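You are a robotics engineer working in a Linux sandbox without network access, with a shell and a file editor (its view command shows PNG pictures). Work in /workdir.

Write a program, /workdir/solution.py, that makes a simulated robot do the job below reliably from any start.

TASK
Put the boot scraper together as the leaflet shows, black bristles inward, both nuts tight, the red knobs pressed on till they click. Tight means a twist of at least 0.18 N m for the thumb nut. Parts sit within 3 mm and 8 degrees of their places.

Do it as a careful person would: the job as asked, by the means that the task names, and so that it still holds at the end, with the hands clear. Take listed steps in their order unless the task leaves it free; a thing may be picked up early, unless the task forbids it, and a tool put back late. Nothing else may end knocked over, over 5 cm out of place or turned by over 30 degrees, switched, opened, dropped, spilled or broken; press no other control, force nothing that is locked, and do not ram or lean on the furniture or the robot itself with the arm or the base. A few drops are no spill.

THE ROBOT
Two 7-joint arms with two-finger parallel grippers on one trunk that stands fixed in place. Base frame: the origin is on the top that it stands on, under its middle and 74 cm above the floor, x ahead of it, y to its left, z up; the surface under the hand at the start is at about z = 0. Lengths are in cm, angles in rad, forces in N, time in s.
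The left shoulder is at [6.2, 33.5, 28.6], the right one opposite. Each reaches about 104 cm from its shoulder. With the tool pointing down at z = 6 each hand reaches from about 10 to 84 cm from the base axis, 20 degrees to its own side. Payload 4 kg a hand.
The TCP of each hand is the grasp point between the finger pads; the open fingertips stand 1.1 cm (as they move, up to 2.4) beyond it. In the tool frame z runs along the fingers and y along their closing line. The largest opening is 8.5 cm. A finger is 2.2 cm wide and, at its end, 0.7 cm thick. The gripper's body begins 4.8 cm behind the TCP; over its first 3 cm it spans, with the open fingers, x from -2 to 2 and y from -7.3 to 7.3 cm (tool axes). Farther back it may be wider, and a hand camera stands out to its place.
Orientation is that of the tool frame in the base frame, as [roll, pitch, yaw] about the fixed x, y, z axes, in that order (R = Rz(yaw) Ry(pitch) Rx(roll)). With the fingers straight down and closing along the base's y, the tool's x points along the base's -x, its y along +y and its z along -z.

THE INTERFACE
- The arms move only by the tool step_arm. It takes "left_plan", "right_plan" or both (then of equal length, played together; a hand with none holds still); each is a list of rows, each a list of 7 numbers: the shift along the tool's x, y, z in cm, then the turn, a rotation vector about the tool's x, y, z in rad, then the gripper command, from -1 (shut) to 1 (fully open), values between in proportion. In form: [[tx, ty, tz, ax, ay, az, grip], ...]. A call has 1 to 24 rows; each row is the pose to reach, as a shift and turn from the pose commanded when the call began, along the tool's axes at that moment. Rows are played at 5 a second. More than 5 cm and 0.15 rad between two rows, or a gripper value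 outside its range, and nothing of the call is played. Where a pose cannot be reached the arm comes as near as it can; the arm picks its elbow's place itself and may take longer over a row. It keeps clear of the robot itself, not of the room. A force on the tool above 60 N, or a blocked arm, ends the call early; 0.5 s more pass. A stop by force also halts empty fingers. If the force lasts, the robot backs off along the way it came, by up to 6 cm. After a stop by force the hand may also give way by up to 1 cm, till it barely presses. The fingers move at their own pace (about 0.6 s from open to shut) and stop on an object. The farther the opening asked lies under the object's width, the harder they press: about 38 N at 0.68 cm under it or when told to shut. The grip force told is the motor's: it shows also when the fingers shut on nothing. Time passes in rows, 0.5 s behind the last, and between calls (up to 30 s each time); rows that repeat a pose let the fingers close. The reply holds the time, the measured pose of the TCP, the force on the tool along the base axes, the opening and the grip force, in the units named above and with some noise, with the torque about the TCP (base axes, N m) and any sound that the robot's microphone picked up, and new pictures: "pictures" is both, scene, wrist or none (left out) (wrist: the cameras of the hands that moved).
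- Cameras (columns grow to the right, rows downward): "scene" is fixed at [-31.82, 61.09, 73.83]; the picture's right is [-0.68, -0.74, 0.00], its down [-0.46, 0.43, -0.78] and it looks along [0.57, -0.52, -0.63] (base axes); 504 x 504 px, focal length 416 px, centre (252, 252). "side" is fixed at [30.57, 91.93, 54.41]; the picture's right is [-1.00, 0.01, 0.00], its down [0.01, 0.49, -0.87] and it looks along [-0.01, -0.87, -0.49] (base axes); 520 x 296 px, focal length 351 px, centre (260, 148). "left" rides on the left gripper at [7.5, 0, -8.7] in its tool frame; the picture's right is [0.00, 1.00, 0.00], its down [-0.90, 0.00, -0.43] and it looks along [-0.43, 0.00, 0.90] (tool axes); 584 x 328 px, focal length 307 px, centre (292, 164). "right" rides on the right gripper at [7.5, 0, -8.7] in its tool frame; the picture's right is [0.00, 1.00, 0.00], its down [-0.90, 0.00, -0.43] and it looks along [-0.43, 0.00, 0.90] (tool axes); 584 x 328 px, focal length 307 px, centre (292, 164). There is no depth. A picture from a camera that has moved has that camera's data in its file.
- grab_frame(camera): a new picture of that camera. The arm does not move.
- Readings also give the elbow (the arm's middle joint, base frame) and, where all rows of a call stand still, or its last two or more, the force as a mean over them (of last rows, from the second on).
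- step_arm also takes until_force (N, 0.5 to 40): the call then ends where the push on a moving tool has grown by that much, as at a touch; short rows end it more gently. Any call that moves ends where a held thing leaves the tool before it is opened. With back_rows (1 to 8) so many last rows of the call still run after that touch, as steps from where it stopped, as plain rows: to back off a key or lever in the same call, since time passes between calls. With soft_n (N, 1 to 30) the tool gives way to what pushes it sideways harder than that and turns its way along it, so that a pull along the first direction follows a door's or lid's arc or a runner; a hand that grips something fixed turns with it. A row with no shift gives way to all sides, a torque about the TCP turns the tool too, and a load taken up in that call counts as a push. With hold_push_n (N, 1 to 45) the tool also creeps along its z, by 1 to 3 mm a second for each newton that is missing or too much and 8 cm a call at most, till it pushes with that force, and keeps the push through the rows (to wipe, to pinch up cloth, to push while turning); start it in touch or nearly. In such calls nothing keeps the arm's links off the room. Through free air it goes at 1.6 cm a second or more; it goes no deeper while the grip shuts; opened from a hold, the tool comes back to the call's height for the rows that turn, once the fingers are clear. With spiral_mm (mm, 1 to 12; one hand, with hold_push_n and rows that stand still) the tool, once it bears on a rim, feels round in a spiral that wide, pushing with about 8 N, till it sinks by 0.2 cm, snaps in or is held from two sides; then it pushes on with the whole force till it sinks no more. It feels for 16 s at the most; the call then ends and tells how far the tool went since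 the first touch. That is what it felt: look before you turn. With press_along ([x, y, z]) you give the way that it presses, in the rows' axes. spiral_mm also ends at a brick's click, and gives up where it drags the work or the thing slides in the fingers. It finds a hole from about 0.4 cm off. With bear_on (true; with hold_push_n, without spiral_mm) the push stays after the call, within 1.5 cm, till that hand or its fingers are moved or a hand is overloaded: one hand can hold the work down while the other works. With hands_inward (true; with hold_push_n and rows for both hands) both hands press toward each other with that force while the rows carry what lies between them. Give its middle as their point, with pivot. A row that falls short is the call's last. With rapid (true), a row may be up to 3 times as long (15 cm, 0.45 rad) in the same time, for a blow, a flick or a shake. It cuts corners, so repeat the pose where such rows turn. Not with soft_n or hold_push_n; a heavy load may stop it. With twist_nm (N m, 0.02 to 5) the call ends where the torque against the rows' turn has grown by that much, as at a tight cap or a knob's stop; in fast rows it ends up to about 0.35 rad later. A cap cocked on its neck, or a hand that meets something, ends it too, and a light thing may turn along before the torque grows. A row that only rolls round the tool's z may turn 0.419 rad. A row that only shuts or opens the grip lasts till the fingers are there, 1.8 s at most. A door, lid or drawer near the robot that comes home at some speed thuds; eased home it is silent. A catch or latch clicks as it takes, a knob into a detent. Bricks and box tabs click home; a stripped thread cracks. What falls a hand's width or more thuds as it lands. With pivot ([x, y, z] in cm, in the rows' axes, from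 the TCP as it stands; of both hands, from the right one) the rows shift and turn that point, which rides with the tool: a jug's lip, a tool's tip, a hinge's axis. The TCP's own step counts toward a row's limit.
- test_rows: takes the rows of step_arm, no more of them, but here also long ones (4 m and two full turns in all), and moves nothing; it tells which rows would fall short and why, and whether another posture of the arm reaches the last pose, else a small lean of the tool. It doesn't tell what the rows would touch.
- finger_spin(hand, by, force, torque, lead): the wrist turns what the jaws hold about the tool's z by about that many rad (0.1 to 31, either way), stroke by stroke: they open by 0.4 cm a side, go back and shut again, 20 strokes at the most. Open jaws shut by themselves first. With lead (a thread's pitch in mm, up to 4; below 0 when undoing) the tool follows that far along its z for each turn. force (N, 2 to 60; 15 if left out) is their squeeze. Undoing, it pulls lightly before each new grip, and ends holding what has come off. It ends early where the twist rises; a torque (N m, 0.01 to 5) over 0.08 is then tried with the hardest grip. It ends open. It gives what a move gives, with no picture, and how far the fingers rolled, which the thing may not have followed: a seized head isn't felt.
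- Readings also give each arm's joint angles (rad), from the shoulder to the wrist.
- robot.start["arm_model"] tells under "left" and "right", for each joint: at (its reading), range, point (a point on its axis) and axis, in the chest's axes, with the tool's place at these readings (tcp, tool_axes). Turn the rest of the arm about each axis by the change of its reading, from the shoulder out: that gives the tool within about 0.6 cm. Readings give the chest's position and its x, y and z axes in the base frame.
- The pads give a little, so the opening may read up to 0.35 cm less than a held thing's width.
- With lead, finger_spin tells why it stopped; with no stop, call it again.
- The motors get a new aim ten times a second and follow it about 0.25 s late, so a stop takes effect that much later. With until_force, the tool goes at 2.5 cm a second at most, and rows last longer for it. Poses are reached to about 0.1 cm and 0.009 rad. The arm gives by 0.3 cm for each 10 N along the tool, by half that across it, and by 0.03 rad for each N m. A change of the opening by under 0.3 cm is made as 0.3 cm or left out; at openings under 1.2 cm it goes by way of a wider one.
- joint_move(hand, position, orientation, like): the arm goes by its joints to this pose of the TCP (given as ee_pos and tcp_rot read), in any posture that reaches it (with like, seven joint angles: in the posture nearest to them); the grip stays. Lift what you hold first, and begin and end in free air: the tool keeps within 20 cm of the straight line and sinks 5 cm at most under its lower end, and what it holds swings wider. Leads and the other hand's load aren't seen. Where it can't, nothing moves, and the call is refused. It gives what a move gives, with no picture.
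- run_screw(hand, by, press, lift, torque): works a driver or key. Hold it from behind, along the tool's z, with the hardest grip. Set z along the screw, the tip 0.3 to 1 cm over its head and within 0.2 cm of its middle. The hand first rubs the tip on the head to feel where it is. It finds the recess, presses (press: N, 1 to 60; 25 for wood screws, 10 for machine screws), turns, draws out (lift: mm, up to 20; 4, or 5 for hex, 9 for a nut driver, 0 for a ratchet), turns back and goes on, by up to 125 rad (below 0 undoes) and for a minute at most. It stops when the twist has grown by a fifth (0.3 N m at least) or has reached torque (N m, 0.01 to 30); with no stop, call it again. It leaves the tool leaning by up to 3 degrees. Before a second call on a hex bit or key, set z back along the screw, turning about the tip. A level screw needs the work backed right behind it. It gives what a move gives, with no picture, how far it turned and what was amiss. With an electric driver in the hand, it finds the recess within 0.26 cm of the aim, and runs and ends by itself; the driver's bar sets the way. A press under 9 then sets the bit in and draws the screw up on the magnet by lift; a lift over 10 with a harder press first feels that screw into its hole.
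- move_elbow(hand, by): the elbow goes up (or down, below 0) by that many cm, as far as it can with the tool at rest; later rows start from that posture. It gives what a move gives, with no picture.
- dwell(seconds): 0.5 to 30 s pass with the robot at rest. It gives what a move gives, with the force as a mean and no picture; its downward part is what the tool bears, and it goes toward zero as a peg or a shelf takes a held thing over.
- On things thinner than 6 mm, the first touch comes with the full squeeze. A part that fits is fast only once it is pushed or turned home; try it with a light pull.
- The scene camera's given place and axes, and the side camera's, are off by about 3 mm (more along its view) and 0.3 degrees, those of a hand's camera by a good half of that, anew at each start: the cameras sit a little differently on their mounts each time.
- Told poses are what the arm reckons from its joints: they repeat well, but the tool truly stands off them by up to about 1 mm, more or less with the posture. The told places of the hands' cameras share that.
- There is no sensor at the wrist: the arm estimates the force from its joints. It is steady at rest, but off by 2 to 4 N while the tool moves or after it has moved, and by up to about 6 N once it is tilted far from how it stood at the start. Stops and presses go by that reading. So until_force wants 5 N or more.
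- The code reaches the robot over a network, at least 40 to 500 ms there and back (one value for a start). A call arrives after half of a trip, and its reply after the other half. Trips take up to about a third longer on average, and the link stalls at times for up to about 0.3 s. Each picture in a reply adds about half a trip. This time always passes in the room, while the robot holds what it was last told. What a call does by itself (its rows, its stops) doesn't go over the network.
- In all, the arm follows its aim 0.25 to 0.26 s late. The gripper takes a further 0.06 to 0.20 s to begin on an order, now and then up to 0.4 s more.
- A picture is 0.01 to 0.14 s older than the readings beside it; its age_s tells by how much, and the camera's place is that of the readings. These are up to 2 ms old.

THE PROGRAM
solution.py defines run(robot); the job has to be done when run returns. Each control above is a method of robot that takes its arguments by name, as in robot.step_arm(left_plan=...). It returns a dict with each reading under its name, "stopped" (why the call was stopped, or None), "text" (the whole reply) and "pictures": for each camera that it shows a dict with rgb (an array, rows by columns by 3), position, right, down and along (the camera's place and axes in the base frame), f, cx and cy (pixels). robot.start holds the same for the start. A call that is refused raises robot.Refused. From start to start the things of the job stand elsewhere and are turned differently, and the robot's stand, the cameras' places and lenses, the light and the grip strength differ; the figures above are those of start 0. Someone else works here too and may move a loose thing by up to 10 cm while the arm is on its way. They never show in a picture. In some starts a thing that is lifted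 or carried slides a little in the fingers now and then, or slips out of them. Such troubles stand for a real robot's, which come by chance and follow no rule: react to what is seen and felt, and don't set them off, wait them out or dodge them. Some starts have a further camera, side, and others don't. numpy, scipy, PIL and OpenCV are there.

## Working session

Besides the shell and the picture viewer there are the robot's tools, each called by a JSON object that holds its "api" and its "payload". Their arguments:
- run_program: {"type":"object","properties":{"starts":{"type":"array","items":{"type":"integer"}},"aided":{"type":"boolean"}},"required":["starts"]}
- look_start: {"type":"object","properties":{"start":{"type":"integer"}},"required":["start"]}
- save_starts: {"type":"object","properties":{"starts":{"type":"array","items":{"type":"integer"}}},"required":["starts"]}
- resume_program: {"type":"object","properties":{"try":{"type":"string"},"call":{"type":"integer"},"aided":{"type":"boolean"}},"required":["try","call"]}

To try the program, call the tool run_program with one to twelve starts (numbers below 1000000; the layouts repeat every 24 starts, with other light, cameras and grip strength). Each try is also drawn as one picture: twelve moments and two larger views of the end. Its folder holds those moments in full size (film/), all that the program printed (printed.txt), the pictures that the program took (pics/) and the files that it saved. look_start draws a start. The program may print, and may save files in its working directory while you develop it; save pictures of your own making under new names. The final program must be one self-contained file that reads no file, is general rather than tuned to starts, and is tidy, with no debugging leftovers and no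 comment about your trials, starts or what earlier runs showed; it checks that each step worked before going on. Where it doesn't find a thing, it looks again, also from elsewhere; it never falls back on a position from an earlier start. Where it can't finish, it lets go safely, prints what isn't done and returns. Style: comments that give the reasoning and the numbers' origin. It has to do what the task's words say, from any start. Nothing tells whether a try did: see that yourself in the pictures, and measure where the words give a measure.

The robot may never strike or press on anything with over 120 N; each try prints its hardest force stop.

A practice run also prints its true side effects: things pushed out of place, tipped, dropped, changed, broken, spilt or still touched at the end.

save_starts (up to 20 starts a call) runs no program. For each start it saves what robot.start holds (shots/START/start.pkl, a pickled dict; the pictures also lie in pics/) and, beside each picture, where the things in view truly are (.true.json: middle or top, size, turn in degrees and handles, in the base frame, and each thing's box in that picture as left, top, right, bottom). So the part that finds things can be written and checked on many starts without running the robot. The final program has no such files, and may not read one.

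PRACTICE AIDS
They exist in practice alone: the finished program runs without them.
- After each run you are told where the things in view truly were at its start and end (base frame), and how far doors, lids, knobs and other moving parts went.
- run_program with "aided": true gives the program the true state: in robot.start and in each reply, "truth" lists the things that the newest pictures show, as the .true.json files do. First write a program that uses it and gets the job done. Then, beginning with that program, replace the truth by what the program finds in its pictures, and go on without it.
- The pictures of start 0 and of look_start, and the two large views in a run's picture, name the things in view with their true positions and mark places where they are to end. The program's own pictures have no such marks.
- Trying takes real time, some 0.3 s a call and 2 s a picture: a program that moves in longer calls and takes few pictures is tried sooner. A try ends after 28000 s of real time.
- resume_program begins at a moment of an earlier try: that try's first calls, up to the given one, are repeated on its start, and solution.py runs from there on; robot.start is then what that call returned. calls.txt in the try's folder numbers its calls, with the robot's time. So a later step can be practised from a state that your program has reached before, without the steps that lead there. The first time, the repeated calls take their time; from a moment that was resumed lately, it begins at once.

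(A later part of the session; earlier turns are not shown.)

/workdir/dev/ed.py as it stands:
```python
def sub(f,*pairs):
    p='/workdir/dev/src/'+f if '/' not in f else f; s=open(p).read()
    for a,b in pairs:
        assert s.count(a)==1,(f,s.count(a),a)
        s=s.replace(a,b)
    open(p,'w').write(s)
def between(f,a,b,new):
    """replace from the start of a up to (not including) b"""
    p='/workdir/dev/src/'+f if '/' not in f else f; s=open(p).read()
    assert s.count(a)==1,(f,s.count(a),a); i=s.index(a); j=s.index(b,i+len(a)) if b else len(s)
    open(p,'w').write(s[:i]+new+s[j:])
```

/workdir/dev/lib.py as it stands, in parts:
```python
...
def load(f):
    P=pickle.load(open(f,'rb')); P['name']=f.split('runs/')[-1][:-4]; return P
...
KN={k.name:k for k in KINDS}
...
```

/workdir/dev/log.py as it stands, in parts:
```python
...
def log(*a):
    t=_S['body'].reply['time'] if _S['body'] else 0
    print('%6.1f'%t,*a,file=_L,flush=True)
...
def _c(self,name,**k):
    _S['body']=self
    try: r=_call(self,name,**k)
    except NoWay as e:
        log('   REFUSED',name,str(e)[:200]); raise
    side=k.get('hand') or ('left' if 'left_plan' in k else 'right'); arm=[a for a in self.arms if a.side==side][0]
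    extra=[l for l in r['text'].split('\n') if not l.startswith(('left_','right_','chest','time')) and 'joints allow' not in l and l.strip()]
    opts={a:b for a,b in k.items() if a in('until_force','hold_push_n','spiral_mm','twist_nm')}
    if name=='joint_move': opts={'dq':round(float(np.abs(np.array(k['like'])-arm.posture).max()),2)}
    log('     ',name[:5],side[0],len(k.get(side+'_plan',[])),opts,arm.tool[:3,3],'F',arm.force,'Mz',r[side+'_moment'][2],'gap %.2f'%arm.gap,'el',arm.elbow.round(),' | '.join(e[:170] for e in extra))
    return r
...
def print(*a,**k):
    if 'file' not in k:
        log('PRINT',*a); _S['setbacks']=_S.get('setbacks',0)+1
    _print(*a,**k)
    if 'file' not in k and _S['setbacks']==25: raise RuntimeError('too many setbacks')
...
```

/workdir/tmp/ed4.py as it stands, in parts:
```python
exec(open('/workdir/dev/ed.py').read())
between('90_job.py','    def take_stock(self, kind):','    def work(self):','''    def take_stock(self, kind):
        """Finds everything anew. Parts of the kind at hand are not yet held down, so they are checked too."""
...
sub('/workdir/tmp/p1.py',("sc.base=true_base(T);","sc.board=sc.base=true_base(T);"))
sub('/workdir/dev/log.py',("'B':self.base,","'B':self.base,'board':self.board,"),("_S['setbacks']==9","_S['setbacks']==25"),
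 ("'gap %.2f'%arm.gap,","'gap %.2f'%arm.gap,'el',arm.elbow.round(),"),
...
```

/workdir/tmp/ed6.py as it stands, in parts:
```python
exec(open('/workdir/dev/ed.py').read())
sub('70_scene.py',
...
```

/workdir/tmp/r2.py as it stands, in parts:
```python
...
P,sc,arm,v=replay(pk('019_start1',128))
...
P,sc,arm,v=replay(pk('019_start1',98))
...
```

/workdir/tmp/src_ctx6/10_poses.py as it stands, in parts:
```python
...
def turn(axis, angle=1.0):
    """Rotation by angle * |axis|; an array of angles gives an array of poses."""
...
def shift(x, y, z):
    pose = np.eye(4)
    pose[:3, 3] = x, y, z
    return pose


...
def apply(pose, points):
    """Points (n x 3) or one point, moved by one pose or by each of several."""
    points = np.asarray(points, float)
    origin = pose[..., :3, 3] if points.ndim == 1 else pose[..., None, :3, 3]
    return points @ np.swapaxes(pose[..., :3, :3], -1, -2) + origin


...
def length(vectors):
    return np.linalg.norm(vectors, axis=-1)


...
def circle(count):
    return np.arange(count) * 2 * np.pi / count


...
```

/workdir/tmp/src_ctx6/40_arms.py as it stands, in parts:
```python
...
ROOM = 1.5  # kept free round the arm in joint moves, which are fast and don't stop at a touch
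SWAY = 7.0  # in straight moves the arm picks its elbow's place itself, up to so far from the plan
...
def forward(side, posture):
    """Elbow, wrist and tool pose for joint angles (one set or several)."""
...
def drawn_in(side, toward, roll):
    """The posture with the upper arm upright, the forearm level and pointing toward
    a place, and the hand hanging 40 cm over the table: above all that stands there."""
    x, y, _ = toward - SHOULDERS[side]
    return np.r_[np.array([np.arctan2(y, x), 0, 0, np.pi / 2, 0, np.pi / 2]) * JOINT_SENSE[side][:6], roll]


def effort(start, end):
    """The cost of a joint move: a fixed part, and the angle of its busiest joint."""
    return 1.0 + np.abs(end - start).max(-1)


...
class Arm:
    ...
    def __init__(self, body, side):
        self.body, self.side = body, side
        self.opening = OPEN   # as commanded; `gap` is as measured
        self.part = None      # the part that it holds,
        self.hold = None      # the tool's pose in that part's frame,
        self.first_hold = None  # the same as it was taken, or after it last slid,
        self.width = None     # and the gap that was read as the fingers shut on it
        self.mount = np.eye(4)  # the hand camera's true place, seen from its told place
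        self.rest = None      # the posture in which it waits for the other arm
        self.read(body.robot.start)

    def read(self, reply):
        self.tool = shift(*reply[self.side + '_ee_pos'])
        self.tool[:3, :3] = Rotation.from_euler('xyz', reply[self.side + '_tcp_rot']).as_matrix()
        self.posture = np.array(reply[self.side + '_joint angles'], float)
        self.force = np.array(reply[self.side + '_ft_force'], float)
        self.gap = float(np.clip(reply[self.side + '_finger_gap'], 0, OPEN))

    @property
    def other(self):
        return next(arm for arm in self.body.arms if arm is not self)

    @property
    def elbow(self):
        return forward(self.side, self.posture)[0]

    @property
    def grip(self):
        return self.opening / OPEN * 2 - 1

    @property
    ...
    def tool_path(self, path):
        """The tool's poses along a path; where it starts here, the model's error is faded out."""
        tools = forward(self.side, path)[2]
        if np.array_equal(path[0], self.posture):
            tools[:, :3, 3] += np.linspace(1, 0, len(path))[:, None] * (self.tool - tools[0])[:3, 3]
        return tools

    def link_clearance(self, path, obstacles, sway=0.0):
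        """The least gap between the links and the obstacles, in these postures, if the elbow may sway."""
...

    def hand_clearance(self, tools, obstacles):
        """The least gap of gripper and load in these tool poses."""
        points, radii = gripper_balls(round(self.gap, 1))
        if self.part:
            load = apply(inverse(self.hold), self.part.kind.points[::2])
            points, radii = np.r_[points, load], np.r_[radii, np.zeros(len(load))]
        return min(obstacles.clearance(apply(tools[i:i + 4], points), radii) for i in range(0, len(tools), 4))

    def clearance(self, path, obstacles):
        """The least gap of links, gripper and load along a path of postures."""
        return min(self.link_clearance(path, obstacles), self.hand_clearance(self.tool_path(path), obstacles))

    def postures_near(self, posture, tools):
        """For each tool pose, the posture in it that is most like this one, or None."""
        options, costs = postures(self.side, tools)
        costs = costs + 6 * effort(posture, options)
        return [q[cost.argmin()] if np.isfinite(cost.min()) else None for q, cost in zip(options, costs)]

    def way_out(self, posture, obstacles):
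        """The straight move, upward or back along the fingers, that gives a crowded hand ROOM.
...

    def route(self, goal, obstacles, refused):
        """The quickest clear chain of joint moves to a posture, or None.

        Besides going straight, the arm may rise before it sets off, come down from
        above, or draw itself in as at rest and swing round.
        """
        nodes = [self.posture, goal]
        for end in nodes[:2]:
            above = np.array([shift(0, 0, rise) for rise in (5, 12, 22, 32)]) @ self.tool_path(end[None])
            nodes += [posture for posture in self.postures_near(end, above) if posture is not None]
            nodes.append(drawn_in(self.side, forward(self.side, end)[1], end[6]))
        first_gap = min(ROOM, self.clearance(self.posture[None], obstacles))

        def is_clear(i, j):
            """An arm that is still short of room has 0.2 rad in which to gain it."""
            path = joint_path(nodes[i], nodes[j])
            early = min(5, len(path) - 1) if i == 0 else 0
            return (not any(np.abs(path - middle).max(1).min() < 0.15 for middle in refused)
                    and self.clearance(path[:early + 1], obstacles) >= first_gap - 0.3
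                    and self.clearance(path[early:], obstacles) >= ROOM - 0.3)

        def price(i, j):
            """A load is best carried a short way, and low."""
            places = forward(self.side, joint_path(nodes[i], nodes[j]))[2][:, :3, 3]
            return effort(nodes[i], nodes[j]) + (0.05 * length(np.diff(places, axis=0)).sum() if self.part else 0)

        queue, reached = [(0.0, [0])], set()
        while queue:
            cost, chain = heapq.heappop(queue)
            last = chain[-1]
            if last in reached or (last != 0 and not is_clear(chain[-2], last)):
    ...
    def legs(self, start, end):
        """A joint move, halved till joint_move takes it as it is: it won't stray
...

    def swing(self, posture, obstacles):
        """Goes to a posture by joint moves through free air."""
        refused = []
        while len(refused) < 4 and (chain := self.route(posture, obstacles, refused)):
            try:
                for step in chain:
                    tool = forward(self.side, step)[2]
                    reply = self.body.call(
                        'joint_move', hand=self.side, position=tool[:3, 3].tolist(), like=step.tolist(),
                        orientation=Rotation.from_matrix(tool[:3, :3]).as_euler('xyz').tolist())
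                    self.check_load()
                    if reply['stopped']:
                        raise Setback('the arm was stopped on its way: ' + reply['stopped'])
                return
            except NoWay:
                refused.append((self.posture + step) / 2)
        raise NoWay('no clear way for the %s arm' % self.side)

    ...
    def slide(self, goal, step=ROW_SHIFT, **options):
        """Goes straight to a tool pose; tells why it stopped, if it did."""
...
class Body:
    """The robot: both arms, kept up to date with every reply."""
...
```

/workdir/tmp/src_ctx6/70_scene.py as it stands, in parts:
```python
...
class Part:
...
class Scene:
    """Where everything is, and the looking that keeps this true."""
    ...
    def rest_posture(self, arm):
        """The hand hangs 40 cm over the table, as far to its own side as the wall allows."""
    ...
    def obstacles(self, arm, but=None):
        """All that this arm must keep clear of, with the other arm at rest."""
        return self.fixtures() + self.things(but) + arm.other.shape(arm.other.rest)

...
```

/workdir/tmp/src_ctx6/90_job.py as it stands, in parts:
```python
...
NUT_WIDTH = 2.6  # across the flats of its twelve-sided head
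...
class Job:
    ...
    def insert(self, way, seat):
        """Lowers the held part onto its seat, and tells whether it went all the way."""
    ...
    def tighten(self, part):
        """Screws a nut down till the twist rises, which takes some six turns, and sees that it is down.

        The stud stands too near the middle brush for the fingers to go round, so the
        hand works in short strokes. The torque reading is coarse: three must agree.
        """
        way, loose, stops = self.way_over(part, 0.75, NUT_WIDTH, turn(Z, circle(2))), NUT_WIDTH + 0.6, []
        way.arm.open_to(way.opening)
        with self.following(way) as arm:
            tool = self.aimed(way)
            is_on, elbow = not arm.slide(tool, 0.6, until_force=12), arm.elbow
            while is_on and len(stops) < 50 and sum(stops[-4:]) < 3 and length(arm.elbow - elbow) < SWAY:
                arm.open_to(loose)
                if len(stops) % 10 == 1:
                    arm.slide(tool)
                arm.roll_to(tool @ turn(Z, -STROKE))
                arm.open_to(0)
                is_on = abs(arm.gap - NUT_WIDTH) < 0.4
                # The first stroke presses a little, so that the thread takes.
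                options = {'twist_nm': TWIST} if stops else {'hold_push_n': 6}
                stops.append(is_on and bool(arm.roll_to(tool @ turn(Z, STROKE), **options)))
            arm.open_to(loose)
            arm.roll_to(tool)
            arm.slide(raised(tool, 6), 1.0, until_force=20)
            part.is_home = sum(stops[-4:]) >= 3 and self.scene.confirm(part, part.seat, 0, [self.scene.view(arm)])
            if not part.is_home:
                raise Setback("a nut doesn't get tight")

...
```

```bash
cd /workdir && export OMP_NUM_THREADS=1 && cat > tmp/e1.py <<'EOF'
exec(open('/workdir/dev/ed.py').read())
F='/workdir/dev/src/40_arms.py'
between(F,'    def route(self, goal, obstacles, refused):','        first_gap = min(ROOM','''    def waypoints(self, end, shifts):
        """Postures near an end of a route: with the tool so shifted, and drawn in as at rest."""
        tools = np.array([shift(*offset) for offset in shifts]) @ self.tool_path(end[None])
        near = [posture for posture in self.postures_near(end, tools) if posture is not None]
        return near + [drawn_in(self.side, forward(self.side, end)[1], end[6])]

    def route(self, goal, obstacles, refused):
        """The quickest clear chain of joint moves to a posture, or None.

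        Besides going straight, the arm may rise before it sets off, come down from above, or
        draw itself in and swing round. At a pinch it steps aside, or goes back the way it came.
        """
        nodes = [self.posture, goal]
        nodes += [posture for end in nodes for posture in self.waypoints(end, np.outer((5, 12, 22, 32), Z))]
        usual, aside = len(nodes), apply(turn(Z, circle(6)), (8, 0, 4))
        nodes += [posture for end in nodes[:2] for posture in self.waypoints(end, aside)] + [self.rest] + self.trail
''')
sub(F,('''            return effort(nodes[i], nodes[j]) + (0.05 * length(np.diff(places, axis=0)).sum() if self.part else 0)

        queue, reached = [(0.0, [0])], set()
        while queue:
            cost, chain = heapq.heappop(queue)
''','''            carried = length(np.diff(places, axis=0)).sum() if self.part else 0
            return effort(nodes[i], nodes[j]) + 0.05 * carried + 5 * (j >= usual)

        queue, reached = [(0.0, [0])], set()
        while queue:
            cost, chain = heapq.heappop(queue)
'''),
('''        self.rest = None      # the posture in which it waits for the other arm
''','''        self.rest = None      # the posture in which it waits for the other arm
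        self.trail = []       # the postures that its joint moves have set out from since then
'''),
('''                for step in chain:
                    tool = forward(self.side, step)[2]
''','''                for step in chain:
                    self.trail = [] if self.is_resting else self.trail + [self.posture]
                    tool = forward(self.side, step)[2]
'''))
EOF
python3 tmp/e1.py && cat dev/ed.py && sed -n '/def waypoints/,/def legs/p' dev/src/40_arms.py && grep -n "joint l" runs/019_start1/log.txt | tail -22 | cut -c1-150
```

```text
def sub(f,*pairs):
    p='/workdir/dev/src/'+f if '/' not in f else f; s=open(p).read()
    for a,b in pairs:
        assert s.count(a)==1,(f,s.count(a),a)
        s=s.replace(a,b)
    open(p,'w').write(s)
def between(f,a,b,new):
    """replace from the start of a up to (not including) b"""
    p='/workdir/dev/src/'+f if '/' not in f else f; s=open(p).read()
    assert s.count(a)==1,(f,s.count(a),a); i=s.index(a); j=s.index(b,i+len(a)) if b else len(s)
    open(p,'w').write(s[:i]+new+s[j:])
    def waypoints(self, end, shifts):
        """Postures near an end of a route: with the tool so shifted, and drawn in as at rest."""
        tools = np.array([shift(*offset) for offset in shifts]) @ self.tool_path(end[None])
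        near = [posture for posture in self.postures_near(end, tools) if posture is not None]
        return near + [drawn_in(self.side, forward(self.side, end)[1], end[6])]

    def route(self, goal, obstacles, refused):
        """The quickest clear chain of joint moves to a posture, or None.

        Besides going straight, the arm may rise before it sets off, come down from above, or
        draw itself in and swing round. At a pinch it steps aside, or goes back the way it came.
        """
        nodes = [self.posture, goal]
        nodes += [posture for end in nodes for posture in self.waypoints(end, np.outer((5, 12, 22, 32), Z))]
        usual, aside = len(nodes), apply(turn(Z, circle(6)), (8, 0, 4))
        nodes += [posture for end in nodes[:2] for posture in self.waypoints(end, aside)] + [self.rest] + self.trail
        first_gap = min(ROOM, self.clearance(self.posture[None], obstacles))

        def is_clear(i, j):
            """An arm that is still short of room has 0.2 rad in which to gain it."""
            path = joint_path(nodes[i], nodes[j])
            early = min(5, len(path) - 1) if i == 0 else 0
            return (not any(np.abs(path - middle).max(1).min() < 0.15 for middle in refused)
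                    and self.clearance(path[:early + 1], obstacles) >= first_gap - 0.3
                    and self.clearance(path[early:], obstacles) >= ROOM - 0.3)

        def price(i, j):
            """A load is best carried a short way, and low."""
            places = forward(self.side, joint_path(nodes[i], nodes[j]))[2][:, :3, 3]
            carried = length(np.diff(places, axis=0)).sum() if self.part else 0
            return effort(nodes[i], nodes[j]) + 0.05 * carried + 5 * (j >= usual)

        queue, reached = [(0.0, [0])], set()
        while queue:
            cost, chain = heapq.heappop(queue)
            last = chain[-1]
            if last in reached or (last != 0 and not is_clear(chain[-2], last)):
                continue
            if last == 1:
                return [step for i, j in zip(chain, chain[1:]) for step in self.legs(nodes[i], nodes[j])]
            reached.add(last)
            for i in set(range(len(nodes))) - reached:
                heapq.heappush(queue, (cost + price(last, i), chain + [i]))
        return None

    def legs(self, start, end):
1324:2048.1       joint l 0 {'dq': 0.19} [14.06  2.58 39.69] F [-0.9 -0.9 -0.8] Mz 0.36 gap 0.00 el [ 6. 33. 71.] 
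1325:2050.6       joint l 0 {'dq': 0.01} [10.54 11.77 10.76] F [-1.2 -2.5 -0.7] Mz 0.02 gap 0.00 el [11. 14. 66.] 
1327:2053.5       joint l 0 {'dq': 0.03} [14.23  2.62 39.72] F [-0.4  1.   0.1] Mz 0.04 gap 0.00 el [ 6. 33. 71.] 
1328:2058.3       joint l 0 {'dq': 0.11} [ 1.14 14.62 40.19] F [-0.8  0.4  0.6] Mz 0.38 gap 0.00 el [-13.  37.  66.] 
1329:2064.5       joint l 0 {'dq': 0.25} [-17.23  11.84  39.75] F [ 0.7 -1.2  1.7] Mz 0.03 gap 0.00 el [ 6. 33. 71.] 
1330:2067.1       joint l 0 {'dq': 0.0} [ 1.18 14.65  8.14] F [-0.9 -0.1  1.2] Mz 0.29 gap 0.00 el [-15.  14.  60.] 
1339:2072.9       joint l 0 {'dq': 0.09} [-17.06  11.68  39.73] F [ 0.  -1.5  0.3] Mz 0.16 gap 0.00 el [ 6. 33. 71.] 
1340:2079.0       joint l 0 {'dq': 0.11} [ 1.15 14.58 40.19] F [-2.  -0.2  1.3] Mz 0.01 gap 0.00 el [-13.  37.  66.] 
1341:2083.8       joint l 0 {'dq': 0.16} [14.05  2.62 39.73] F [-1.8  0.6 -1.5] Mz 0.14 gap 0.00 el [ 6. 33. 71.] 
1342:2086.3       joint l 0 {'dq': 0.0} [10.49 11.72 10.75] F [-1.7 -1.8  1.1] Mz -0.21 gap 0.00 el [11. 14. 66.] 
1344:2089.2       joint l 0 {'dq': 0.03} [14.02  2.6  39.76] F [-1.3  1.1 -1.6] Mz 0.02 gap 0.00 el [ 6. 33. 71.] 
1345:2094.1       joint l 0 {'dq': 0.1} [ 1.1  14.59 40.15] F [-2.2  0.5  2.2] Mz 0.03 gap 0.00 el [-13.  38.  66.] 
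1346:2100.2       joint l 0 {'dq': 0.33} [-17.25  11.84  39.66] F [ 1.4 -0.3 -0.1] Mz -0.04 gap 0.00 el [ 6. 33. 71.] 
1347:2102.9       joint l 0 {'dq': 0.01} [ 1.16 14.63  8.1 ] F [-2.7 -1.5  0.2] Mz 0.17 gap 0.00 el [-15.  14.  60.] 
1356:2108.4       joint l 0 {'dq': 0.08} [-17.09  11.7   39.69] F [-0.6 -1.9 -1.5] Mz 0.05 gap 0.00 el [ 6. 33. 71.] 
1357:2114.6       joint l 0 {'dq': 0.1} [ 1.1  14.62 40.12] F [-3.   0.5 -0.3] Mz 0.02 gap 0.00 el [-13.  37.  66.] 
1358:2119.3       joint l 0 {'dq': 0.17} [13.98  2.61 39.68] F [-1.3  0.6  1.7] Mz 0.06 gap 0.00 el [ 6. 33. 71.] 
1359:2121.8       joint l 0 {'dq': 0.01} [10.58 11.64 10.81] F [-1.9 -1.   1.1] Mz -0.06 gap 0.00 el [11. 14. 66.] 
1361:2124.7       joint l 0 {'dq': 0.03} [14.08  2.58 39.75] F [ 0.4 -1.  -0.4] Mz 0.09 gap 0.00 el [ 6. 33. 71.] 
1362:2129.6       joint l 0 {'dq': 0.1} [ 1.08 14.6  40.16] F [-1.5  1.5  1. ] Mz 0.06 gap 0.00 el [-13.  37.  66.] 
1363:2135.7       joint l 0 {'dq': 0.33} [-17.2   11.87  39.71] F [ 0.1 -2.   0.4] Mz 0.02 gap 0.00 el [ 6. 33. 71.] 
1364:2138.3       joint l 0 {'dq': 0.01} [ 1.13 14.64  8.12] F [-2.9 -1.  -0.3] Mz 0.19 gap 0.00 el [-15.  14.  60.] 
```

```bash
cd /workdir && export OMP_NUM_THREADS=1 && cat > tmp/e1.py <<'EOF'
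exec(open('/workdir/dev/ed.py').read())
F='/workdir/dev/src/40_arms.py'
between(F,'        queue, reached = [(0.0, [0])], set()','    def legs(','''        # A* search; a move is only checked once it is the most promising one.
        queue, reached = [(0.0, 0.0, [0])], set()
        while queue:
            _, cost, chain = heapq.heappop(queue)
            last = chain[-1]
            if last in reached or (last != 0 and not is_clear(chain[-2], last)):
                continue
            if last == 1:
                return [step for i, j in zip(chain, chain[1:]) for step in self.legs(nodes[i], nodes[j])]
            reached.add(last)
            for i in set(range(len(nodes))) - reached:
                spent = cost + price(last, i)
                heapq.heappush(queue, (spent + (i != 1) * effort(nodes[i], goal), spent, chain + [i]))
        return None

''')
sub(F,('''                    self.trail = [] if self.is_resting else self.trail + [self.posture]
''','''                    self.extend_trail()
'''),
('''    def swing(self, posture, obstacles):
''','''    def extend_trail(self):
        """Notes the present posture, and forgets any loop that has led back to it."""
        before = itertools.takewhile(lambda posture: np.abs(posture - self.posture).max() > 0.1, self.trail)
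        self.trail = [] if self.is_resting else [*before, self.posture]

    def swing(self, posture, obstacles):
'''))
EOF
python3 tmp/e1.py && cat > tmp/r3.py <<'EOF'
import sys,time; sys.path.insert(0,'/workdir/dev')
from lib import *
# walk through the logged view postures; at each, try a route to rest
for run in sys.argv[1:]:
    fs=sorted(glob.glob('/workdir/runs/%s/[0-9]*.pkl'%run)); trail={'left':[],'right':[]}; prev={}; bad=0; T=[]; nn=0; mx=0
    for f in fs:
        P=load(f); r=type('R',(),{})(); r.start=P['read']; body=Body(r); sc=Scene.__new__(Scene); sc.body=body; sc.base=P['B']; sc.board=P['board']; sc.parts=[]
        arm=[a for a in body.arms if a.side==P['side']][0]
        for name,pose,seat,held in P['parts']:
            p=Part(KN[name],pose); sc.parts.append(p)
            if held: arm.part=p; arm.hold=P['hold']; arm.width=arm.gap
        for a in body.arms: a.rest=sc.rest_posture(a)
        obs=sc.obstacles(arm,arm.part); here=arm.way_out(arm.posture,obs)[0]
        trail[arm.other.side]=[]; prev.pop(arm.other.side,None)
        def put(q): arm.posture=q; arm.tool=forward(arm.side,q)[2]
        put(prev.get(arm.side,arm.rest)); arm.trail=trail[arm.side]
        t0=time.time(); ch=arm.route(here,obs,[]); T.append(time.time()-t0)
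        if ch is None: print('  ',f[-22:],'no way in')
        else:
            for q in ch: arm.extend_trail(); put(q)
        put(here); prev[arm.side]=here; trail[arm.side]=arm.trail; mx=max(mx,len(arm.trail))
        t0=time.time(); ch=arm.route(arm.rest,obs,[]); T.append(time.time()-t0); nn+=1
        if ch is None: bad+=1; print('  ',f[-22:],'no way to rest',here.round(2),round(arm.clearance(here[None],obs),2),len(arm.trail))
    print(run,nn,'bad',bad,'time mean %.2f max %.2f'%(np.mean(T),max(T)),'trail',mx)
EOF
time python3 tmp/r3.py 019_start1 019_start0 2>&1 | cut -c1-200 | tail -40; python3 tmp/r2.py | cut -c1-150 | grep -v "^     "
```

```text
   19_start1/098_hand.pkl no way in
019_start1 174 bad 0 time mean 0.26 max 2.68 trail 46
019_start0 145 bad 0 time mean 0.03 max 0.57 trail 39
now [ 2.393  0.74  -0.002  2.147  0.398  1.058 -2.618] rest [-1.047  0.014  0.     1.548 -0.     1.58   0.   ]
None 1.1342449188232422
a side brush has slid in the fingers
now [ 1.264  1.065 -0.014  0.764 -0.264  1.602 -1.276] dep [ 1.256  1.013  0.     0.789 -0.272  1.632 -1.266] 0.8567145349233307 0.4706213642306638
2.0 [ 25.477 -13.04   10.418] [ 0.992  0.79  -0.     1.419 -0.319  1.154 -0.817] 1.5 4 0.26387715339660645
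2.0 [24.899 -6.321 10.418] [ 1.01   0.747  0.     1.513 -0.17   1.202 -0.387] 1.5 3 0.21933770179748535
2.1 [ 26.996 -11.647  10.418] [1.21  0.872 0.    1.241 0.128 1.361 0.325] 1.5 1 0.030181407928466797
2.1 [ 22.477 -13.041  10.418] [ 1.039  0.76   0.     1.485 -0.337  1.108 -0.843] 1.5 2 0.11481571197509766
real	1m42.173s
user	1m41.229s
sys	0m0.592s
```

```bash
cd /workdir && grep -c "get tight" runs/019_start*/printed.txt | grep -v ":0"; for s in $(grep -l "get tight" runs/019_start*/printed.txt | head -3); do d=$(dirname $s); n=$(grep -n "tighten SETBACK" $d/log.txt | head -1 | cut -d: -f1); echo $d; sed -n "$((n-22)),$((n))p" $d/log.txt | cut -c1-170 | grep -v " 2 {} " | tail -12; done
```

```text
runs/019_start0/printed.txt:1
runs/019_start23/printed.txt:1
runs/019_start9/printed.txt:1
runs/019_start0
 469.8       step_ l 5 {} [42.57 10.95  6.79] F [-1.5  1.1  1.5] Mz 0.16 gap 3.25 el [25. 19. 63.] 
 473.4       step_ l 8 {'hold_push_n': 6} [42.47 10.95  6.78] F [-3.8  3.2  9. ] Mz 0.05 gap 2.60 el [29. 24. 63.] 
 476.8       step_ l 5 {} [42.5  10.9   6.42] F [-1.1  1.7  0.6] Mz 0.11 gap 3.20 el [29. 23. 63.] 
 478.5       step_ l 5 {} [42.53 10.93  6.45] F [ 0.1 -1.4  1.8] Mz 0.01 gap 3.16 el [27. 21. 63.] 
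 483.1       step_ l 9 {'twist_nm': 0.3} [42.48 10.97  6.43] F [-2.2  2.9  1.8] Mz 0.09 gap 2.64 el [31. 26. 62.] 
 486.8       step_ l 9 {} [42.53 10.97  6.43] F [-0.6 -0.6  1.1] Mz 0.12 gap 3.20 el [28. 21. 63.] 
 490.2       step_ l 8 {'twist_nm': 0.3} [42.49 10.94  6.43] F [-2.8  2.6  2.6] Mz 0.14 gap 2.64 el [31. 26. 62.] 
 493.9       step_ l 9 {} [42.59 10.94  6.44] F [ 0.5  2.  -0.2] Mz 0.06 gap 3.25 el [28. 22. 63.] 
 497.6       step_ l 9 {'twist_nm': 0.3} [42.49 10.95  6.45] F [-0.7  1.5  3.5] Mz 0.08 gap 2.68 el [31. 27. 62.] 
 500.6       step_ l 5 {} [42.5  10.94  6.48] F [-1.2  1.2  1.5] Mz 0.12 gap 3.25 el [30. 24. 62.] 
 503.8       step_ l 7 {'until_force': 20} [42.48 10.91 12.71] F [-1.1 -0.2  0.2] Mz 0.05 gap 3.25 el [26. 26. 65.] 
 503.8    tighten SETBACK a nut doesn't get tight
runs/019_start23
 766.6    base_in -> [ 0.11  0.12 -0.17  0.08 -0.04 -0.17] cpu 0.0
 769.7       step_ l 7 {'until_force': 12} [42.42 11.03  6.62] F [-0.2  0.1  1.6] Mz -0.08 gap 4.03 el [27. 21. 63.] 
 772.8       step_ l 5 {} [42.39 11.02  6.6 ] F [ 1.9 -0.6  2. ] Mz -0.04 gap 3.26 el [25. 19. 63.] 
 776.7       step_ l 9 {'hold_push_n': 6} [42.39 11.01  6.6 ] F [-0.9  0.8  4.8] Mz -0.05 gap 2.59 el [29. 24. 63.] 
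 779.8       step_ l 5 {} [42.41 11.03  6.64] F [ 0.7 -1.9  2.5] Mz -0.07 gap 3.15 el [28. 22. 63.] 
 781.4       step_ l 4 {} [42.42 10.98  6.7 ] F [ 1.3  1.4 -0.1] Mz -0.1 gap 3.15 el [26. 20. 63.] 
 785.4       step_ l 8 {'twist_nm': 0.3} [42.43 10.98  6.64] F [-1.7 -1.7  2.6] Mz -0.05 gap 2.63 el [31. 26. 62.] 
 789.5       step_ l 8 {} [42.34 11.    6.68] F [ 1.2 -1.1  2.8] Mz -0.08 gap 3.18 el [27. 22. 63.] 
 793.2       step_ l 8 {'twist_nm': 0.3} [42.39 11.02  6.66] F [-0.4  0.7  2.6] Mz 0.0 gap 2.63 el [31. 27. 62.] 
 796.1       step_ l 4 {} [42.36 11.    6.61] F [1.2 0.3 0.6] Mz -0.08 gap 3.18 el [29. 24. 63.] 
 799.3       step_ l 7 {'until_force': 20} [42.48 10.99 12.72] F [0.7 0.3 1.6] Mz -0.08 gap 3.18 el [26. 26. 65.] 
 799.3    tighten SETBACK a nut doesn't get tight
runs/019_start9
 390.1       step_ l 5 {} [42.37 10.97  6.5 ] F [1.2 0.  1.4] Mz -0.01 gap 3.24 el [29. 23. 63.] 
 391.9       step_ l 5 {} [42.41 10.95  6.51] F [1.3 1.  2. ] Mz -0.12 gap 3.24 el [27. 21. 63.] 
 395.9       step_ l 9 {'twist_nm': 0.3} [42.39 10.99  6.49] F [-0.1  0.2  2. ] Mz -0.13 gap 2.69 el [31. 26. 62.] 
 400.0       step_ l 9 {} [42.45 10.95  6.47] F [-0.4 -0.8  1. ] Mz 0.04 gap 3.24 el [28. 22. 63.] 
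 403.8       step_ l 9 {'twist_nm': 0.3} [42.42 10.97  6.44] F [0.4 1.3 0.7] Mz -0.13 gap 2.69 el [31. 26. 62.] 
 407.8       step_ l 9 {} [42.44 10.98  6.44] F [ 0.3 -0.1  0. ] Mz -0.27 gap 3.24 el [28. 22. 63.] 
 411.8       step_ l 8 {'twist_nm': 0.3} [42.46 10.96  6.45] F [0.1 1.  0. ] Mz -0.2 gap 2.69 el [30. 25. 62.] stopped in row 5 (left hand): the torque grew by the amount
 414.8       step_ l 5 {} [42.47 11.    6.44] F [0.4 0.9 1.3] Mz -0.23 gap 3.24 el [28. 22. 63.] 
 419.1       step_ l 8 {'twist_nm': 0.3} [42.47 10.93  6.47] F [-1.   0.5  1.6] Mz -0.27 gap 2.69 el [32. 27. 61.] 
 422.0       step_ l 4 {} [42.44 10.97  6.46] F [0.  0.9 1.3] Mz 0.01 gap 3.24 el [30. 24. 62.] 
 425.3       step_ l 7 {'until_force': 20} [42.41 10.96 12.65] F [0.3 1.4 0.3] Mz -0.26 gap 3.24 el [26. 27. 65.] 
 425.3    tighten SETBACK a nut doesn't get tight
```

```bash
cd /workdir && cat dev/src/80_planning.py
```

```text
# --------------------------------------------------------------- planning

class Grasp:
    """A way to hold a part: the tool's pose in the part's frame, and the width between the pads."""

    def __init__(self, closing, approach, tips, width, cost=0.0):
        self.pose = frame(approach, np.cross(closing, approach), tips) @ shift(0, 0, -fingertip(width))
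        self.width, self.cost = width, cost

    def squared(self, kind, hold):
        """A hold as it is once the pads have centred the part and squared it up. Only the
        part's place and pitch between them stay as they were."""
        planned = inverse(self.pose)
        twist = twist_between(planned, kind.nearest_twin(inverse(hold), planned), kind.middle(planned))
        return inverse(twisted(planned, twist * [1, 0, 1, 0, 1, 0], kind.middle(planned)))


def fan(closing, approach, tips, width, cost):
    """Grasps pitched about the closing line, whose pads' corners all reach equally deep."""
    return [Grasp(closing, apply(turn(closing, pitch), approach), tips - approach * PAD_HALF * abs(np.sin(pitch)),
                  width, cost + 4 * pitch ** 2) for pitch in np.array([0, 20, -20, 35, -35, 50, -50]) * DEG]


def grasps_round(heights, width):
    """Grasps across a round part from all sides, with the tips a little past its middle."""
    return [Grasp(Y, approach, height * Z + depth * approach, width, 4 * (0.45 - depth) + 2 * (height - heights[0]))
            for approach in apply(turn(Y, circle(24)), Z) for height in heights for depth in (0.45, 0.25)]


# Long parts are best held off their middle, so that the camera sees most of them. A brush is held
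# across its wood; one that lies on a flank can only be held across wood and bristles. A bar is held
# by the edges of a tab, which leaves its holes in view.
GRASPS = {
    SOLE: [grasp for x, cost in ((-3.0, 0), (-1.5, 1.5), (3.0, 3), (-4.8, 3), (4.8, 5))
           for grasp in fan(Y, -Z, (x, 0, 0.65), 3.16, cost) + fan(Y, -Z, (x, 0, 1.05), 3.16, cost + 1.5)
           + fan(Y, Z, (x, 0, 1.6), 3.16, cost)
           + [g for s in SIGNS for depth in (1.5, 1.0)
              for g in fan(Z, s * Y, (x, s * (depth - 1.58), 2.18), 4.36, cost + 3 - 2 * depth)]],
    BAR: [grasp for s, t in itertools.product(SIGNS, SIGNS)
          for grasp in fan(t * X, -Z, (s * 4.91, 1.03, 0.7), 4.18, 2 + 2 * t)
          + fan(t * X, unit(Z + Y), (s * 4.91, 1.8, 1.6), 4.18, 1)
          + fan(t * Z, Y, (s * 1.2, 0.5, 0.145), 0.29, 3)],
    SIDE: [grasp for x, cost in ((2.5, 0), (-2.5, 0.7), (4.0, 2), (-4.0, 2.5))
           for grasp in [g for s in SIGNS for g in fan(s * Y, -Z, (s * x, 1.275, -0.3), 5.15, cost)]
           + fan(Z, Y, (x, 0.3, 0), 3.36, cost + 1) + fan(Z, -Y, (x, 0.1, 0), 3.36, cost + 1)],
    NUT: grasps_round([1.09], 2.6),
    KNOB: grasps_round([0.9, 1.3], 2.56),
}
# How a part may be put down: the axis that it tips about; its ways of lying, as an angle about that
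# axis and the number of regrasps still needed from there; and how far off it may be let go and still
# drop into them. That is less than the angle at which its weight passes its edge, 39 degrees for a sole.
RESTS = {
    SOLE: (X, ((0, 0), (90, 1), (-90, 1)), (0, 15, 25, 30, 34)),
    BAR: (X, ((0, 0),), (0, 15, 30, 40)),
    SIDE: (X, ((0, 0), (180, 0), (90, 1)), (0, 15, 25, 30, 35)),
    NUT: (Y, ((0, 0), (90, 1), (-90, 1)), (0, 15)),
    KNOB: (Y, ((0, 0), (90, 1), (-90, 1)), (0, 15, 30)),
}


class Seat:
    """A part's place, in the scraper's frame. The part meets its guide `entry` above it, and stays
    `proud` of it until it is screwed or pressed home."""

    def __init__(self, kind, pose, entry, proud=0.0):
        self.kind, self.pose, self.entry, self.proud = kind, pose, entry, proud


# In the leaflet's order. Each bar's tabs and each side brush's bristles point inward.
SEATS = ([Seat(SOLE, shift(0, y, PLATE_TOP), LEDGE_TOP - PLATE_TOP) for y in (0, -SOLE_PITCH, SOLE_PITCH)]
         + [Seat(BAR, shift(s * STUD_X, 0, LEDGE_TOP) @ turn(Z, s * np.pi / 2), STUD_TOP - LEDGE_TOP) for s in SIGNS]
         + [Seat(NUT, shift(s * STUD_X, 0, 3.7), STUD_TOP - 3.7, 0.6) for s in SIGNS]
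         + [Seat(SIDE, shift(0, s * POST_Y, z + 1.7) @ turn(Z, (1 + s) * np.pi / 2), TIP_TOP - z)
            for z in (PEDESTAL_TOP, PEDESTAL_TOP + 3.4) for s in SIGNS]
         + [Seat(KNOB, shift(0, s * POST_Y, POST_TOP), TIP_TOP - POST_TOP, 0.12) for s in SIGNS])
HOVER, STANDOFF = 2.2, 7.0  # a held part waits so high over its guide, an empty hand so far before a part


def slant(tools):
    return angle_between(tools[..., :3, 2], -Z)


def crowding(gap):
    """The cost of working with so little room; positions are good to about a millimetre."""
    return np.inf if gap < 0.12 else 16 * max(0.6 - gap, 0) ** 2


def cheapest(candidates, complete, patience=150):
    """The least total cost and its result. Each candidate comes with the cost known
    beforehand; `complete` gives the rest, which takes longer, and the result."""
    best, best_result = np.inf, None
    for count, (cost, *candidate) in enumerate(sorted(candidates, key=lambda entry: entry[0])):
        if cost >= best or (count >= patience and best_result is not None):
            break
        more, result = complete(*candidate)
        if cost + more < best:
            best, best_result = cost + more, result
    return best, best_result


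class Way:
    """Straight moves of the tool: it starts from `posture`, works at `tool` with the
    fingers `opening` apart when they are open, and leaves along `track`."""

    def __init__(self, arm, posture, track, opening):
        self.arm, self.posture, self.opening = arm, posture, opening
        self.start, self.tool, *self.exit = track


class Planner:
    """Finds the grasps and ways for one part, in the scene as it is now."""

    def __init__(self, scene, part):
        self.scene, self.part, self.kind = scene, part, part.kind
        self.obstacles = {arm: scene.obstacles(arm, part) + SELF_GUARD for arm in scene.body.arms}
        self.spins = turn(Z, circle(24)) if self.kind.is_round else self.kind.twins

    def room(self, obstacles, tool, hold, width, back):
        """The gap round the gripper, shut on the part and as it comes or leaves open
        along `back`, and the opening that makes this gap widest."""
        points, radii = gripper_balls(round(width, 1))
        shut = obstacles.clearance(apply(tool, points), radii, 1.0)
        if shut < 0.12:
            return shut, width
        obstacles = obstacles + self.kind.shape.at(tool @ inverse(hold))
        tools = np.array([shift(*back * part) for part in (0, 0.12, 0.3, 0.6, 1)]) @ tool
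        best = -np.inf, width
        for opening in width + np.array([1.4, 0.9, 0.6]):
            if best[0] < (opening - width) / 2:
                points, radii = gripper_balls(round(opening, 1))
                best = max(best, (obstacles.clearance(apply(tools, points), radii, 1.0), opening))
        return min(shut, best[0]), best[1]

    def reaches(self, arm, tracks):
        """For each track of tool poses that the arm can follow: the least cost, the track's
        number, and its postures, the best family first."""
        options, costs = postures(arm.side, tracks.reshape(-1, 4, 4))
        options = options.reshape(tracks.shape[:2] + options.shape[1:])
        costs = (costs.reshape(options.shape[:3]).max(1) + 0.3 * effort(arm.posture, options[:, 0])
                 + 4 * np.abs(np.diff(options, axis=1)).max((1, 3)) ** 2)
        return [(cost.min(), k, options[k][:, cost.argsort()[:np.isfinite(cost).sum()]])
                for k, cost in enumerate(costs) if np.isfinite(cost.min())]

    def free_posture(self, arm, track, families):
        """The posture from which the links stay clear along a track that hasn't failed before, or None."""
        if any(side == arm.side and np.allclose(track[1], tool, atol=0.45) for side, tool in self.scene.failures):
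            return None
        return next((path[0] for path in np.swapaxes(families, 0, 1)[:8]
                     if arm.link_clearance(path, self.obstacles[arm], SWAY) >= ROOM), None)

    def way(self, arm, track, families, hold, width, back):
        """The cost for lack of room, and the Way along a track if there is one."""
        gap, opening = self.room(self.obstacles[arm], track[1], hold, width, back)
        posture = self.free_posture(arm, track, families) if np.isfinite(crowding(gap)) else None
        return (np.inf, None) if posture is None else (crowding(gap), Way(arm, posture, track, opening))

    def to_seat(self, arm, hold, width, seat, spins=None):
        """The cost and the Way of bringing the part straight down onto a seat."""
        tools = self.scene.base @ seat.pose @ (self.spins if spins is None else spins) @ hold
        tools, rise = tools[slant(tools) < 25 * DEG], seat.entry + HOVER
        if not len(tools):
            return np.inf, None
        tracks = np.stack([raised(tools, rise), tools], 1)
        return cheapest([(cost + 14 * slant(tools[k]) ** 2, k, families)
                         for cost, k, families in self.reaches(arm, tracks)],
                        lambda k, families: self.way(arm, tracks[k], families, hold, width, rise * Z), 4)

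    def releases(self, hold, width, drop=0.0):
        """How the part could be let go so high over a bare board: cost, pose then, and pose once it has settled."""
        axis, rests, leans = RESTS[self.kind]
        found, floor = [], box(PLANK, 60, 60, (-9, 0))
        for (angle, regrasps), lean in itertools.product(rests, {s * lean for s in SIGNS for lean in leans}):
            poses = turn(axis, np.array([angle + lean, angle]) * DEG) @ shift(*-self.kind.outline.middle)
            pose, settled = (raised(pose, height - apply(pose, self.kind.points)[:, 2].min())
                             for pose, height in zip(poses, (drop, 0)))
            tool = pose @ hold
            if slant(tool) < 68 * DEG:
                gap = self.room(floor, tool, hold, width, -4 * tool[:3, 2])[0]
                found.append((20 * regrasps + 12 * (lean * DEG) ** 2 + 4 * slant(tool) ** 2 + crowding(gap),
                              pose, settled))
        return sorted((entry for entry in found if np.isfinite(entry[0])), key=lambda entry: entry[0])

    def spots(self):
        """Places and headings on the board or the table where the part would lie free, with their costs."""
        board, found = self.scene.board, []
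        others = self.scene.things(self.part) + (BOARD[1:] + STATION).at(board) + MAST + COLUMNS
        half, breadth = self.kind.outline.radius - 1.5, np.ptp(self.kind.points[:, 1]) / 2
        for x, y, heading in itertools.product(np.arange(-27, 28, 3), np.arange(-42, 43, 3), circle(12)):
            spot = shift(x, y, 0) @ turn(Z, heading)
            spine = apply(spot, np.outer(spaced(-half, half, 2), X))
            past_edge = np.max(np.abs(spine[:, :2]) - (BOARD_X, BOARD_Y), 1)
            if past_edge.max() < -breadth - 1 or past_edge.min() > breadth + 2.5:
                level = BOARD_TOP if past_edge.max() < 0 else 0
                gap = others.clearance(apply(board, spine + (level + 0.5) * Z), breadth, 7)
                if gap > 2.3:
                    found.append((0.15 * (7 - gap) ** 2 + 0.03 * np.hypot(x, y) + (0 if level else 1.5),
                                  board @ raised(spot, level)))
        return sorted(found, key=lambda entry: entry[0])[:300]

    def to_board(self, arm, hold, width, drop=0.0):
        """The cost of putting the part down on the board, with the Way and the pose it will settle in."""
        def place(pose, settled):
            tools = np.array([spot for _, spot in self.spots]) @ pose @ hold
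            tracks = np.stack([raised(tools, 4), tools, tools @ shift(0, 0, -5)], 1)

            def check(k, families):
                cost, way = self.way(arm, tracks[k], families, hold, width, -5 * tools[k, :3, 2])
                return cost, (way, self.spots[k][1] @ settled)

            return cheapest([(cost + self.spots[k][0], k, families)
                             for cost, k, families in self.reaches(arm, tracks)], check, 12)

        return cheapest(self.releases(hold, width, drop), place, 1) if self.spots else (np.inf, None)

    def pick(self, seat=None):
        """The best grasp and the Way to it, for going on to a seat or else to the board; or None."""
        pose = self.part.pose
        if self.kind.is_round:  # with its y level, a round part on its side can be taken from above
            pose = frame(pose[:3, 2], Z, pose[:3, 3])
        # The part first rises off any peg or post, then leaves the way that the hand came.
        cloud = apply(pose, self.kind.points)
        guides = (BASE.at(self.scene.base) + BOARD.at(self.scene.board)).near(cloud, 0.1).bounds()[1][:, 2]
        rise = max([1.0, *(guides - cloud[:, 2].min() + 0.6)])
        candidates = []
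        for grasp in GRASPS[self.kind]:
            tools = pose @ self.spins @ grasp.pose
            tools = tools[(slant(tools) < 56 * DEG) & (np.abs(tools[:, 2, 1]) < 0.4)]
            if seat:
                onward = 0 if slant(grasp.pose) < 25 * DEG or slant(grasp.pose @ HALF_Y) < 25 * DEG else np.inf
            else:
                onward = len(tools) and min([np.inf] + [r[0] for r in self.releases(grasp.pose, grasp.width)])
            if len(tools) and np.isfinite(onward):
                backed = tools @ shift(0, 0, -STANDOFF)
                tracks = np.stack([backed, tools, raised(tools, rise), raised(backed, rise)], 1)
                candidates += [(cost + grasp.cost + onward + 4 * slant(tools[k]) ** 2 + arm.reluctance(pose[:3, 3]),
                                arm, grasp, onward, tracks[k], families)
                               for arm in self.scene.body.arms for cost, k, families in self.reaches(arm, tracks)]

        @functools.lru_cache(None)
        def going_on(arm, grasp):
            if seat:
                return self.to_seat(arm, grasp.pose, grasp.width, seat)[0]
            return self.to_board(arm, grasp.pose, grasp.width)[0]

        def complete(arm, grasp, onward, track, families):
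            cost, way = self.way(arm, track, families, grasp.pose, grasp.width, -STANDOFF * track[1, :3, 2])
            return (cost + going_on(arm, grasp) - onward, (grasp, way)) if way else (np.inf, None)

        return cheapest(candidates, complete, 60)[1]

    def shove(self):
        """The Way to push the part into the open with shut fingers, and its pose then; or None."""
        pose, middle = self.part.pose, self.part.middle
        cloud = apply(pose, self.kind.points)
        floor = cloud[:, 2].min()
        others = (self.scene.fixtures() + self.scene.things(self.part)).near(cloud, 12)
        body = cloud[cloud[:, 2] > floor + 0.4]
        walls = others[others.bounds()[1][:, 2] > floor + 0.4]

        def gaps(push):
            return walls.distances(body + push).min(0, initial=3)

        candidates, hold = [], Grasp(Y, -Z, (0, 0, 0), 0).pose
        for heading in levelled(pose) @ turn(Z, circle(12 if self.kind.is_round else 4)):
            along = heading[:3, 0]
            behind = np.max((middle - cloud) @ along)
            push = along * max(3.5, 0.9 * behind)
            x, y, _ = apply(inverse(self.scene.board), middle + push)
            is_free = min(gaps(push * part).min() for part in (0.25, 0.5, 0.75, 1)) > min(0, gaps(0).min()) - 0.3
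            gain = gaps(push).mean() - gaps(0).mean()
            if is_free and gain > 0.03 and all(low < v < high for v, (low, high) in zip((x, y), NEAR_BOARD)):
                # The fingers push 0.5 cm over the floor, from 0.8 cm behind the part. The hand
                # is upright, or leans back or aside.
                tips = frame(Z, along, (*(middle - along * (behind + PAD_HALF + 0.8))[:2], floor + 0.5))
                leans = [np.eye(4)] + [raised(turn(axis, angle), PAD_HALF * np.sin(angle))
                                       for axis in (-Y, X, -X) for angle in (20 * DEG, 35 * DEG)]
                tools = (tips @ np.array(leans)[:, None] @ turn(Z, circle(4)) @ hold).reshape(-1, 4, 4)
                ends = shift(*push + 0.8 * along) @ tools
                tracks = np.stack([tools @ shift(0, 0, -STANDOFF), tools, ends, raised(shift(*-along / 2) @ ends, 6)], 1)
                candidates += [(cost - 20 * gain + arm.reluctance(middle) + 8 * slant(tools[k]), arm, tracks[k], families, push)
                               for arm in self.scene.body.arms for cost, k, families in self.reaches(arm, tracks)]

        def complete(arm, track, families, push):
            points, radii = gripper_balls(0)
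            obstacles = self.obstacles[arm]
            gap = min((obstacles + self.part.shape).clearance(apply(along_line(*track[:2], 5), points), radii),
                      obstacles.clearance(apply(along_line(*track[1:3], 8), points), radii))
            posture = self.free_posture(arm, track, families)
            if posture is None:
                return np.inf, None
            return crowding(gap), (Way(arm, posture, track, 0), shift(*push) @ pose)

        return cheapest(candidates, complete)[1]
```

```bash
cd /workdir && export OMP_NUM_THREADS=1 && cat > tmp/e1.py <<'EOF'
exec(open('/workdir/dev/ed.py').read())
sub('90_job.py',('''            is_on, elbow = not arm.slide(tool, 0.6, until_force=12), arm.elbow
            while is_on and len(stops) < 50 and sum(stops[-4:]) < 3 and length(arm.elbow - elbow) < SWAY:
''','''            is_on, obstacles = not arm.slide(tool, 0.6, until_force=12), self.scene.obstacles(arm)
            while is_on and len(stops) < 50 and sum(stops[-4:]) < 3 and arm.has_elbow_room(obstacles):
'''),
('''                is_on = abs(arm.gap - NUT_WIDTH) < 0.4
''','''                is_on = abs(arm.gap - NUT_WIDTH) < 0.4 and arm.has_elbow_room(obstacles)
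'''))
sub('40_arms.py',('''    @property
    def elbow(self):
        return forward(self.side, self.posture)[0]

''',''),
('''    def hand_clearance(self, tools, obstacles):
''','''    def has_elbow_room(self, obstacles):
        return self.link_clearance(self.posture[None], obstacles) >= ROOM

    def hand_clearance(self, tools, obstacles):
'''))
sub('/workdir/dev/log.py',("arm.elbow.round()","forward(arm.side,arm.posture)[0].round()"))
EOF
python3 tmp/e1.py; grep -n "\.elbow" dev/src/*.py dev/*.py; for s in 8 10 23; do echo == $s; grep -n "PRINT" runs/019_start$s/log.txt | cut -c1-140; done
```

```text
== 8
266: 347.5 PRINT Setback: the fingers didn't shut on the thumb nut.
975:1444.5 PRINT The boot scraper is put together.
976:1444.5 PRINT sim 1444 real 2085
== 10
480: 748.7 PRINT Setback: the fingers didn't shut on the thumb nut.
794:1306.5 PRINT Setback: a side brush slipped from the fingers.
881:1429.8 PRINT Setback: a side brush has slid in the fingers.
1111:1740.0 PRINT The boot scraper is put together.
1112:1740.0 PRINT sim 1740 real 2327
== 23
82: 129.0 PRINT Setback: the fingers didn't shut on the sole brush.
127: 222.2 PRINT Setback: a sole brush is caught.
223: 377.9 PRINT Setback: a sole brush has slid in the fingers.
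496: 799.3 PRINT Setback: a nut doesn't get tight.
1168:1867.6 PRINT The boot scraper is put together.
1169:1867.6 PRINT sim 1868 real 2485
```

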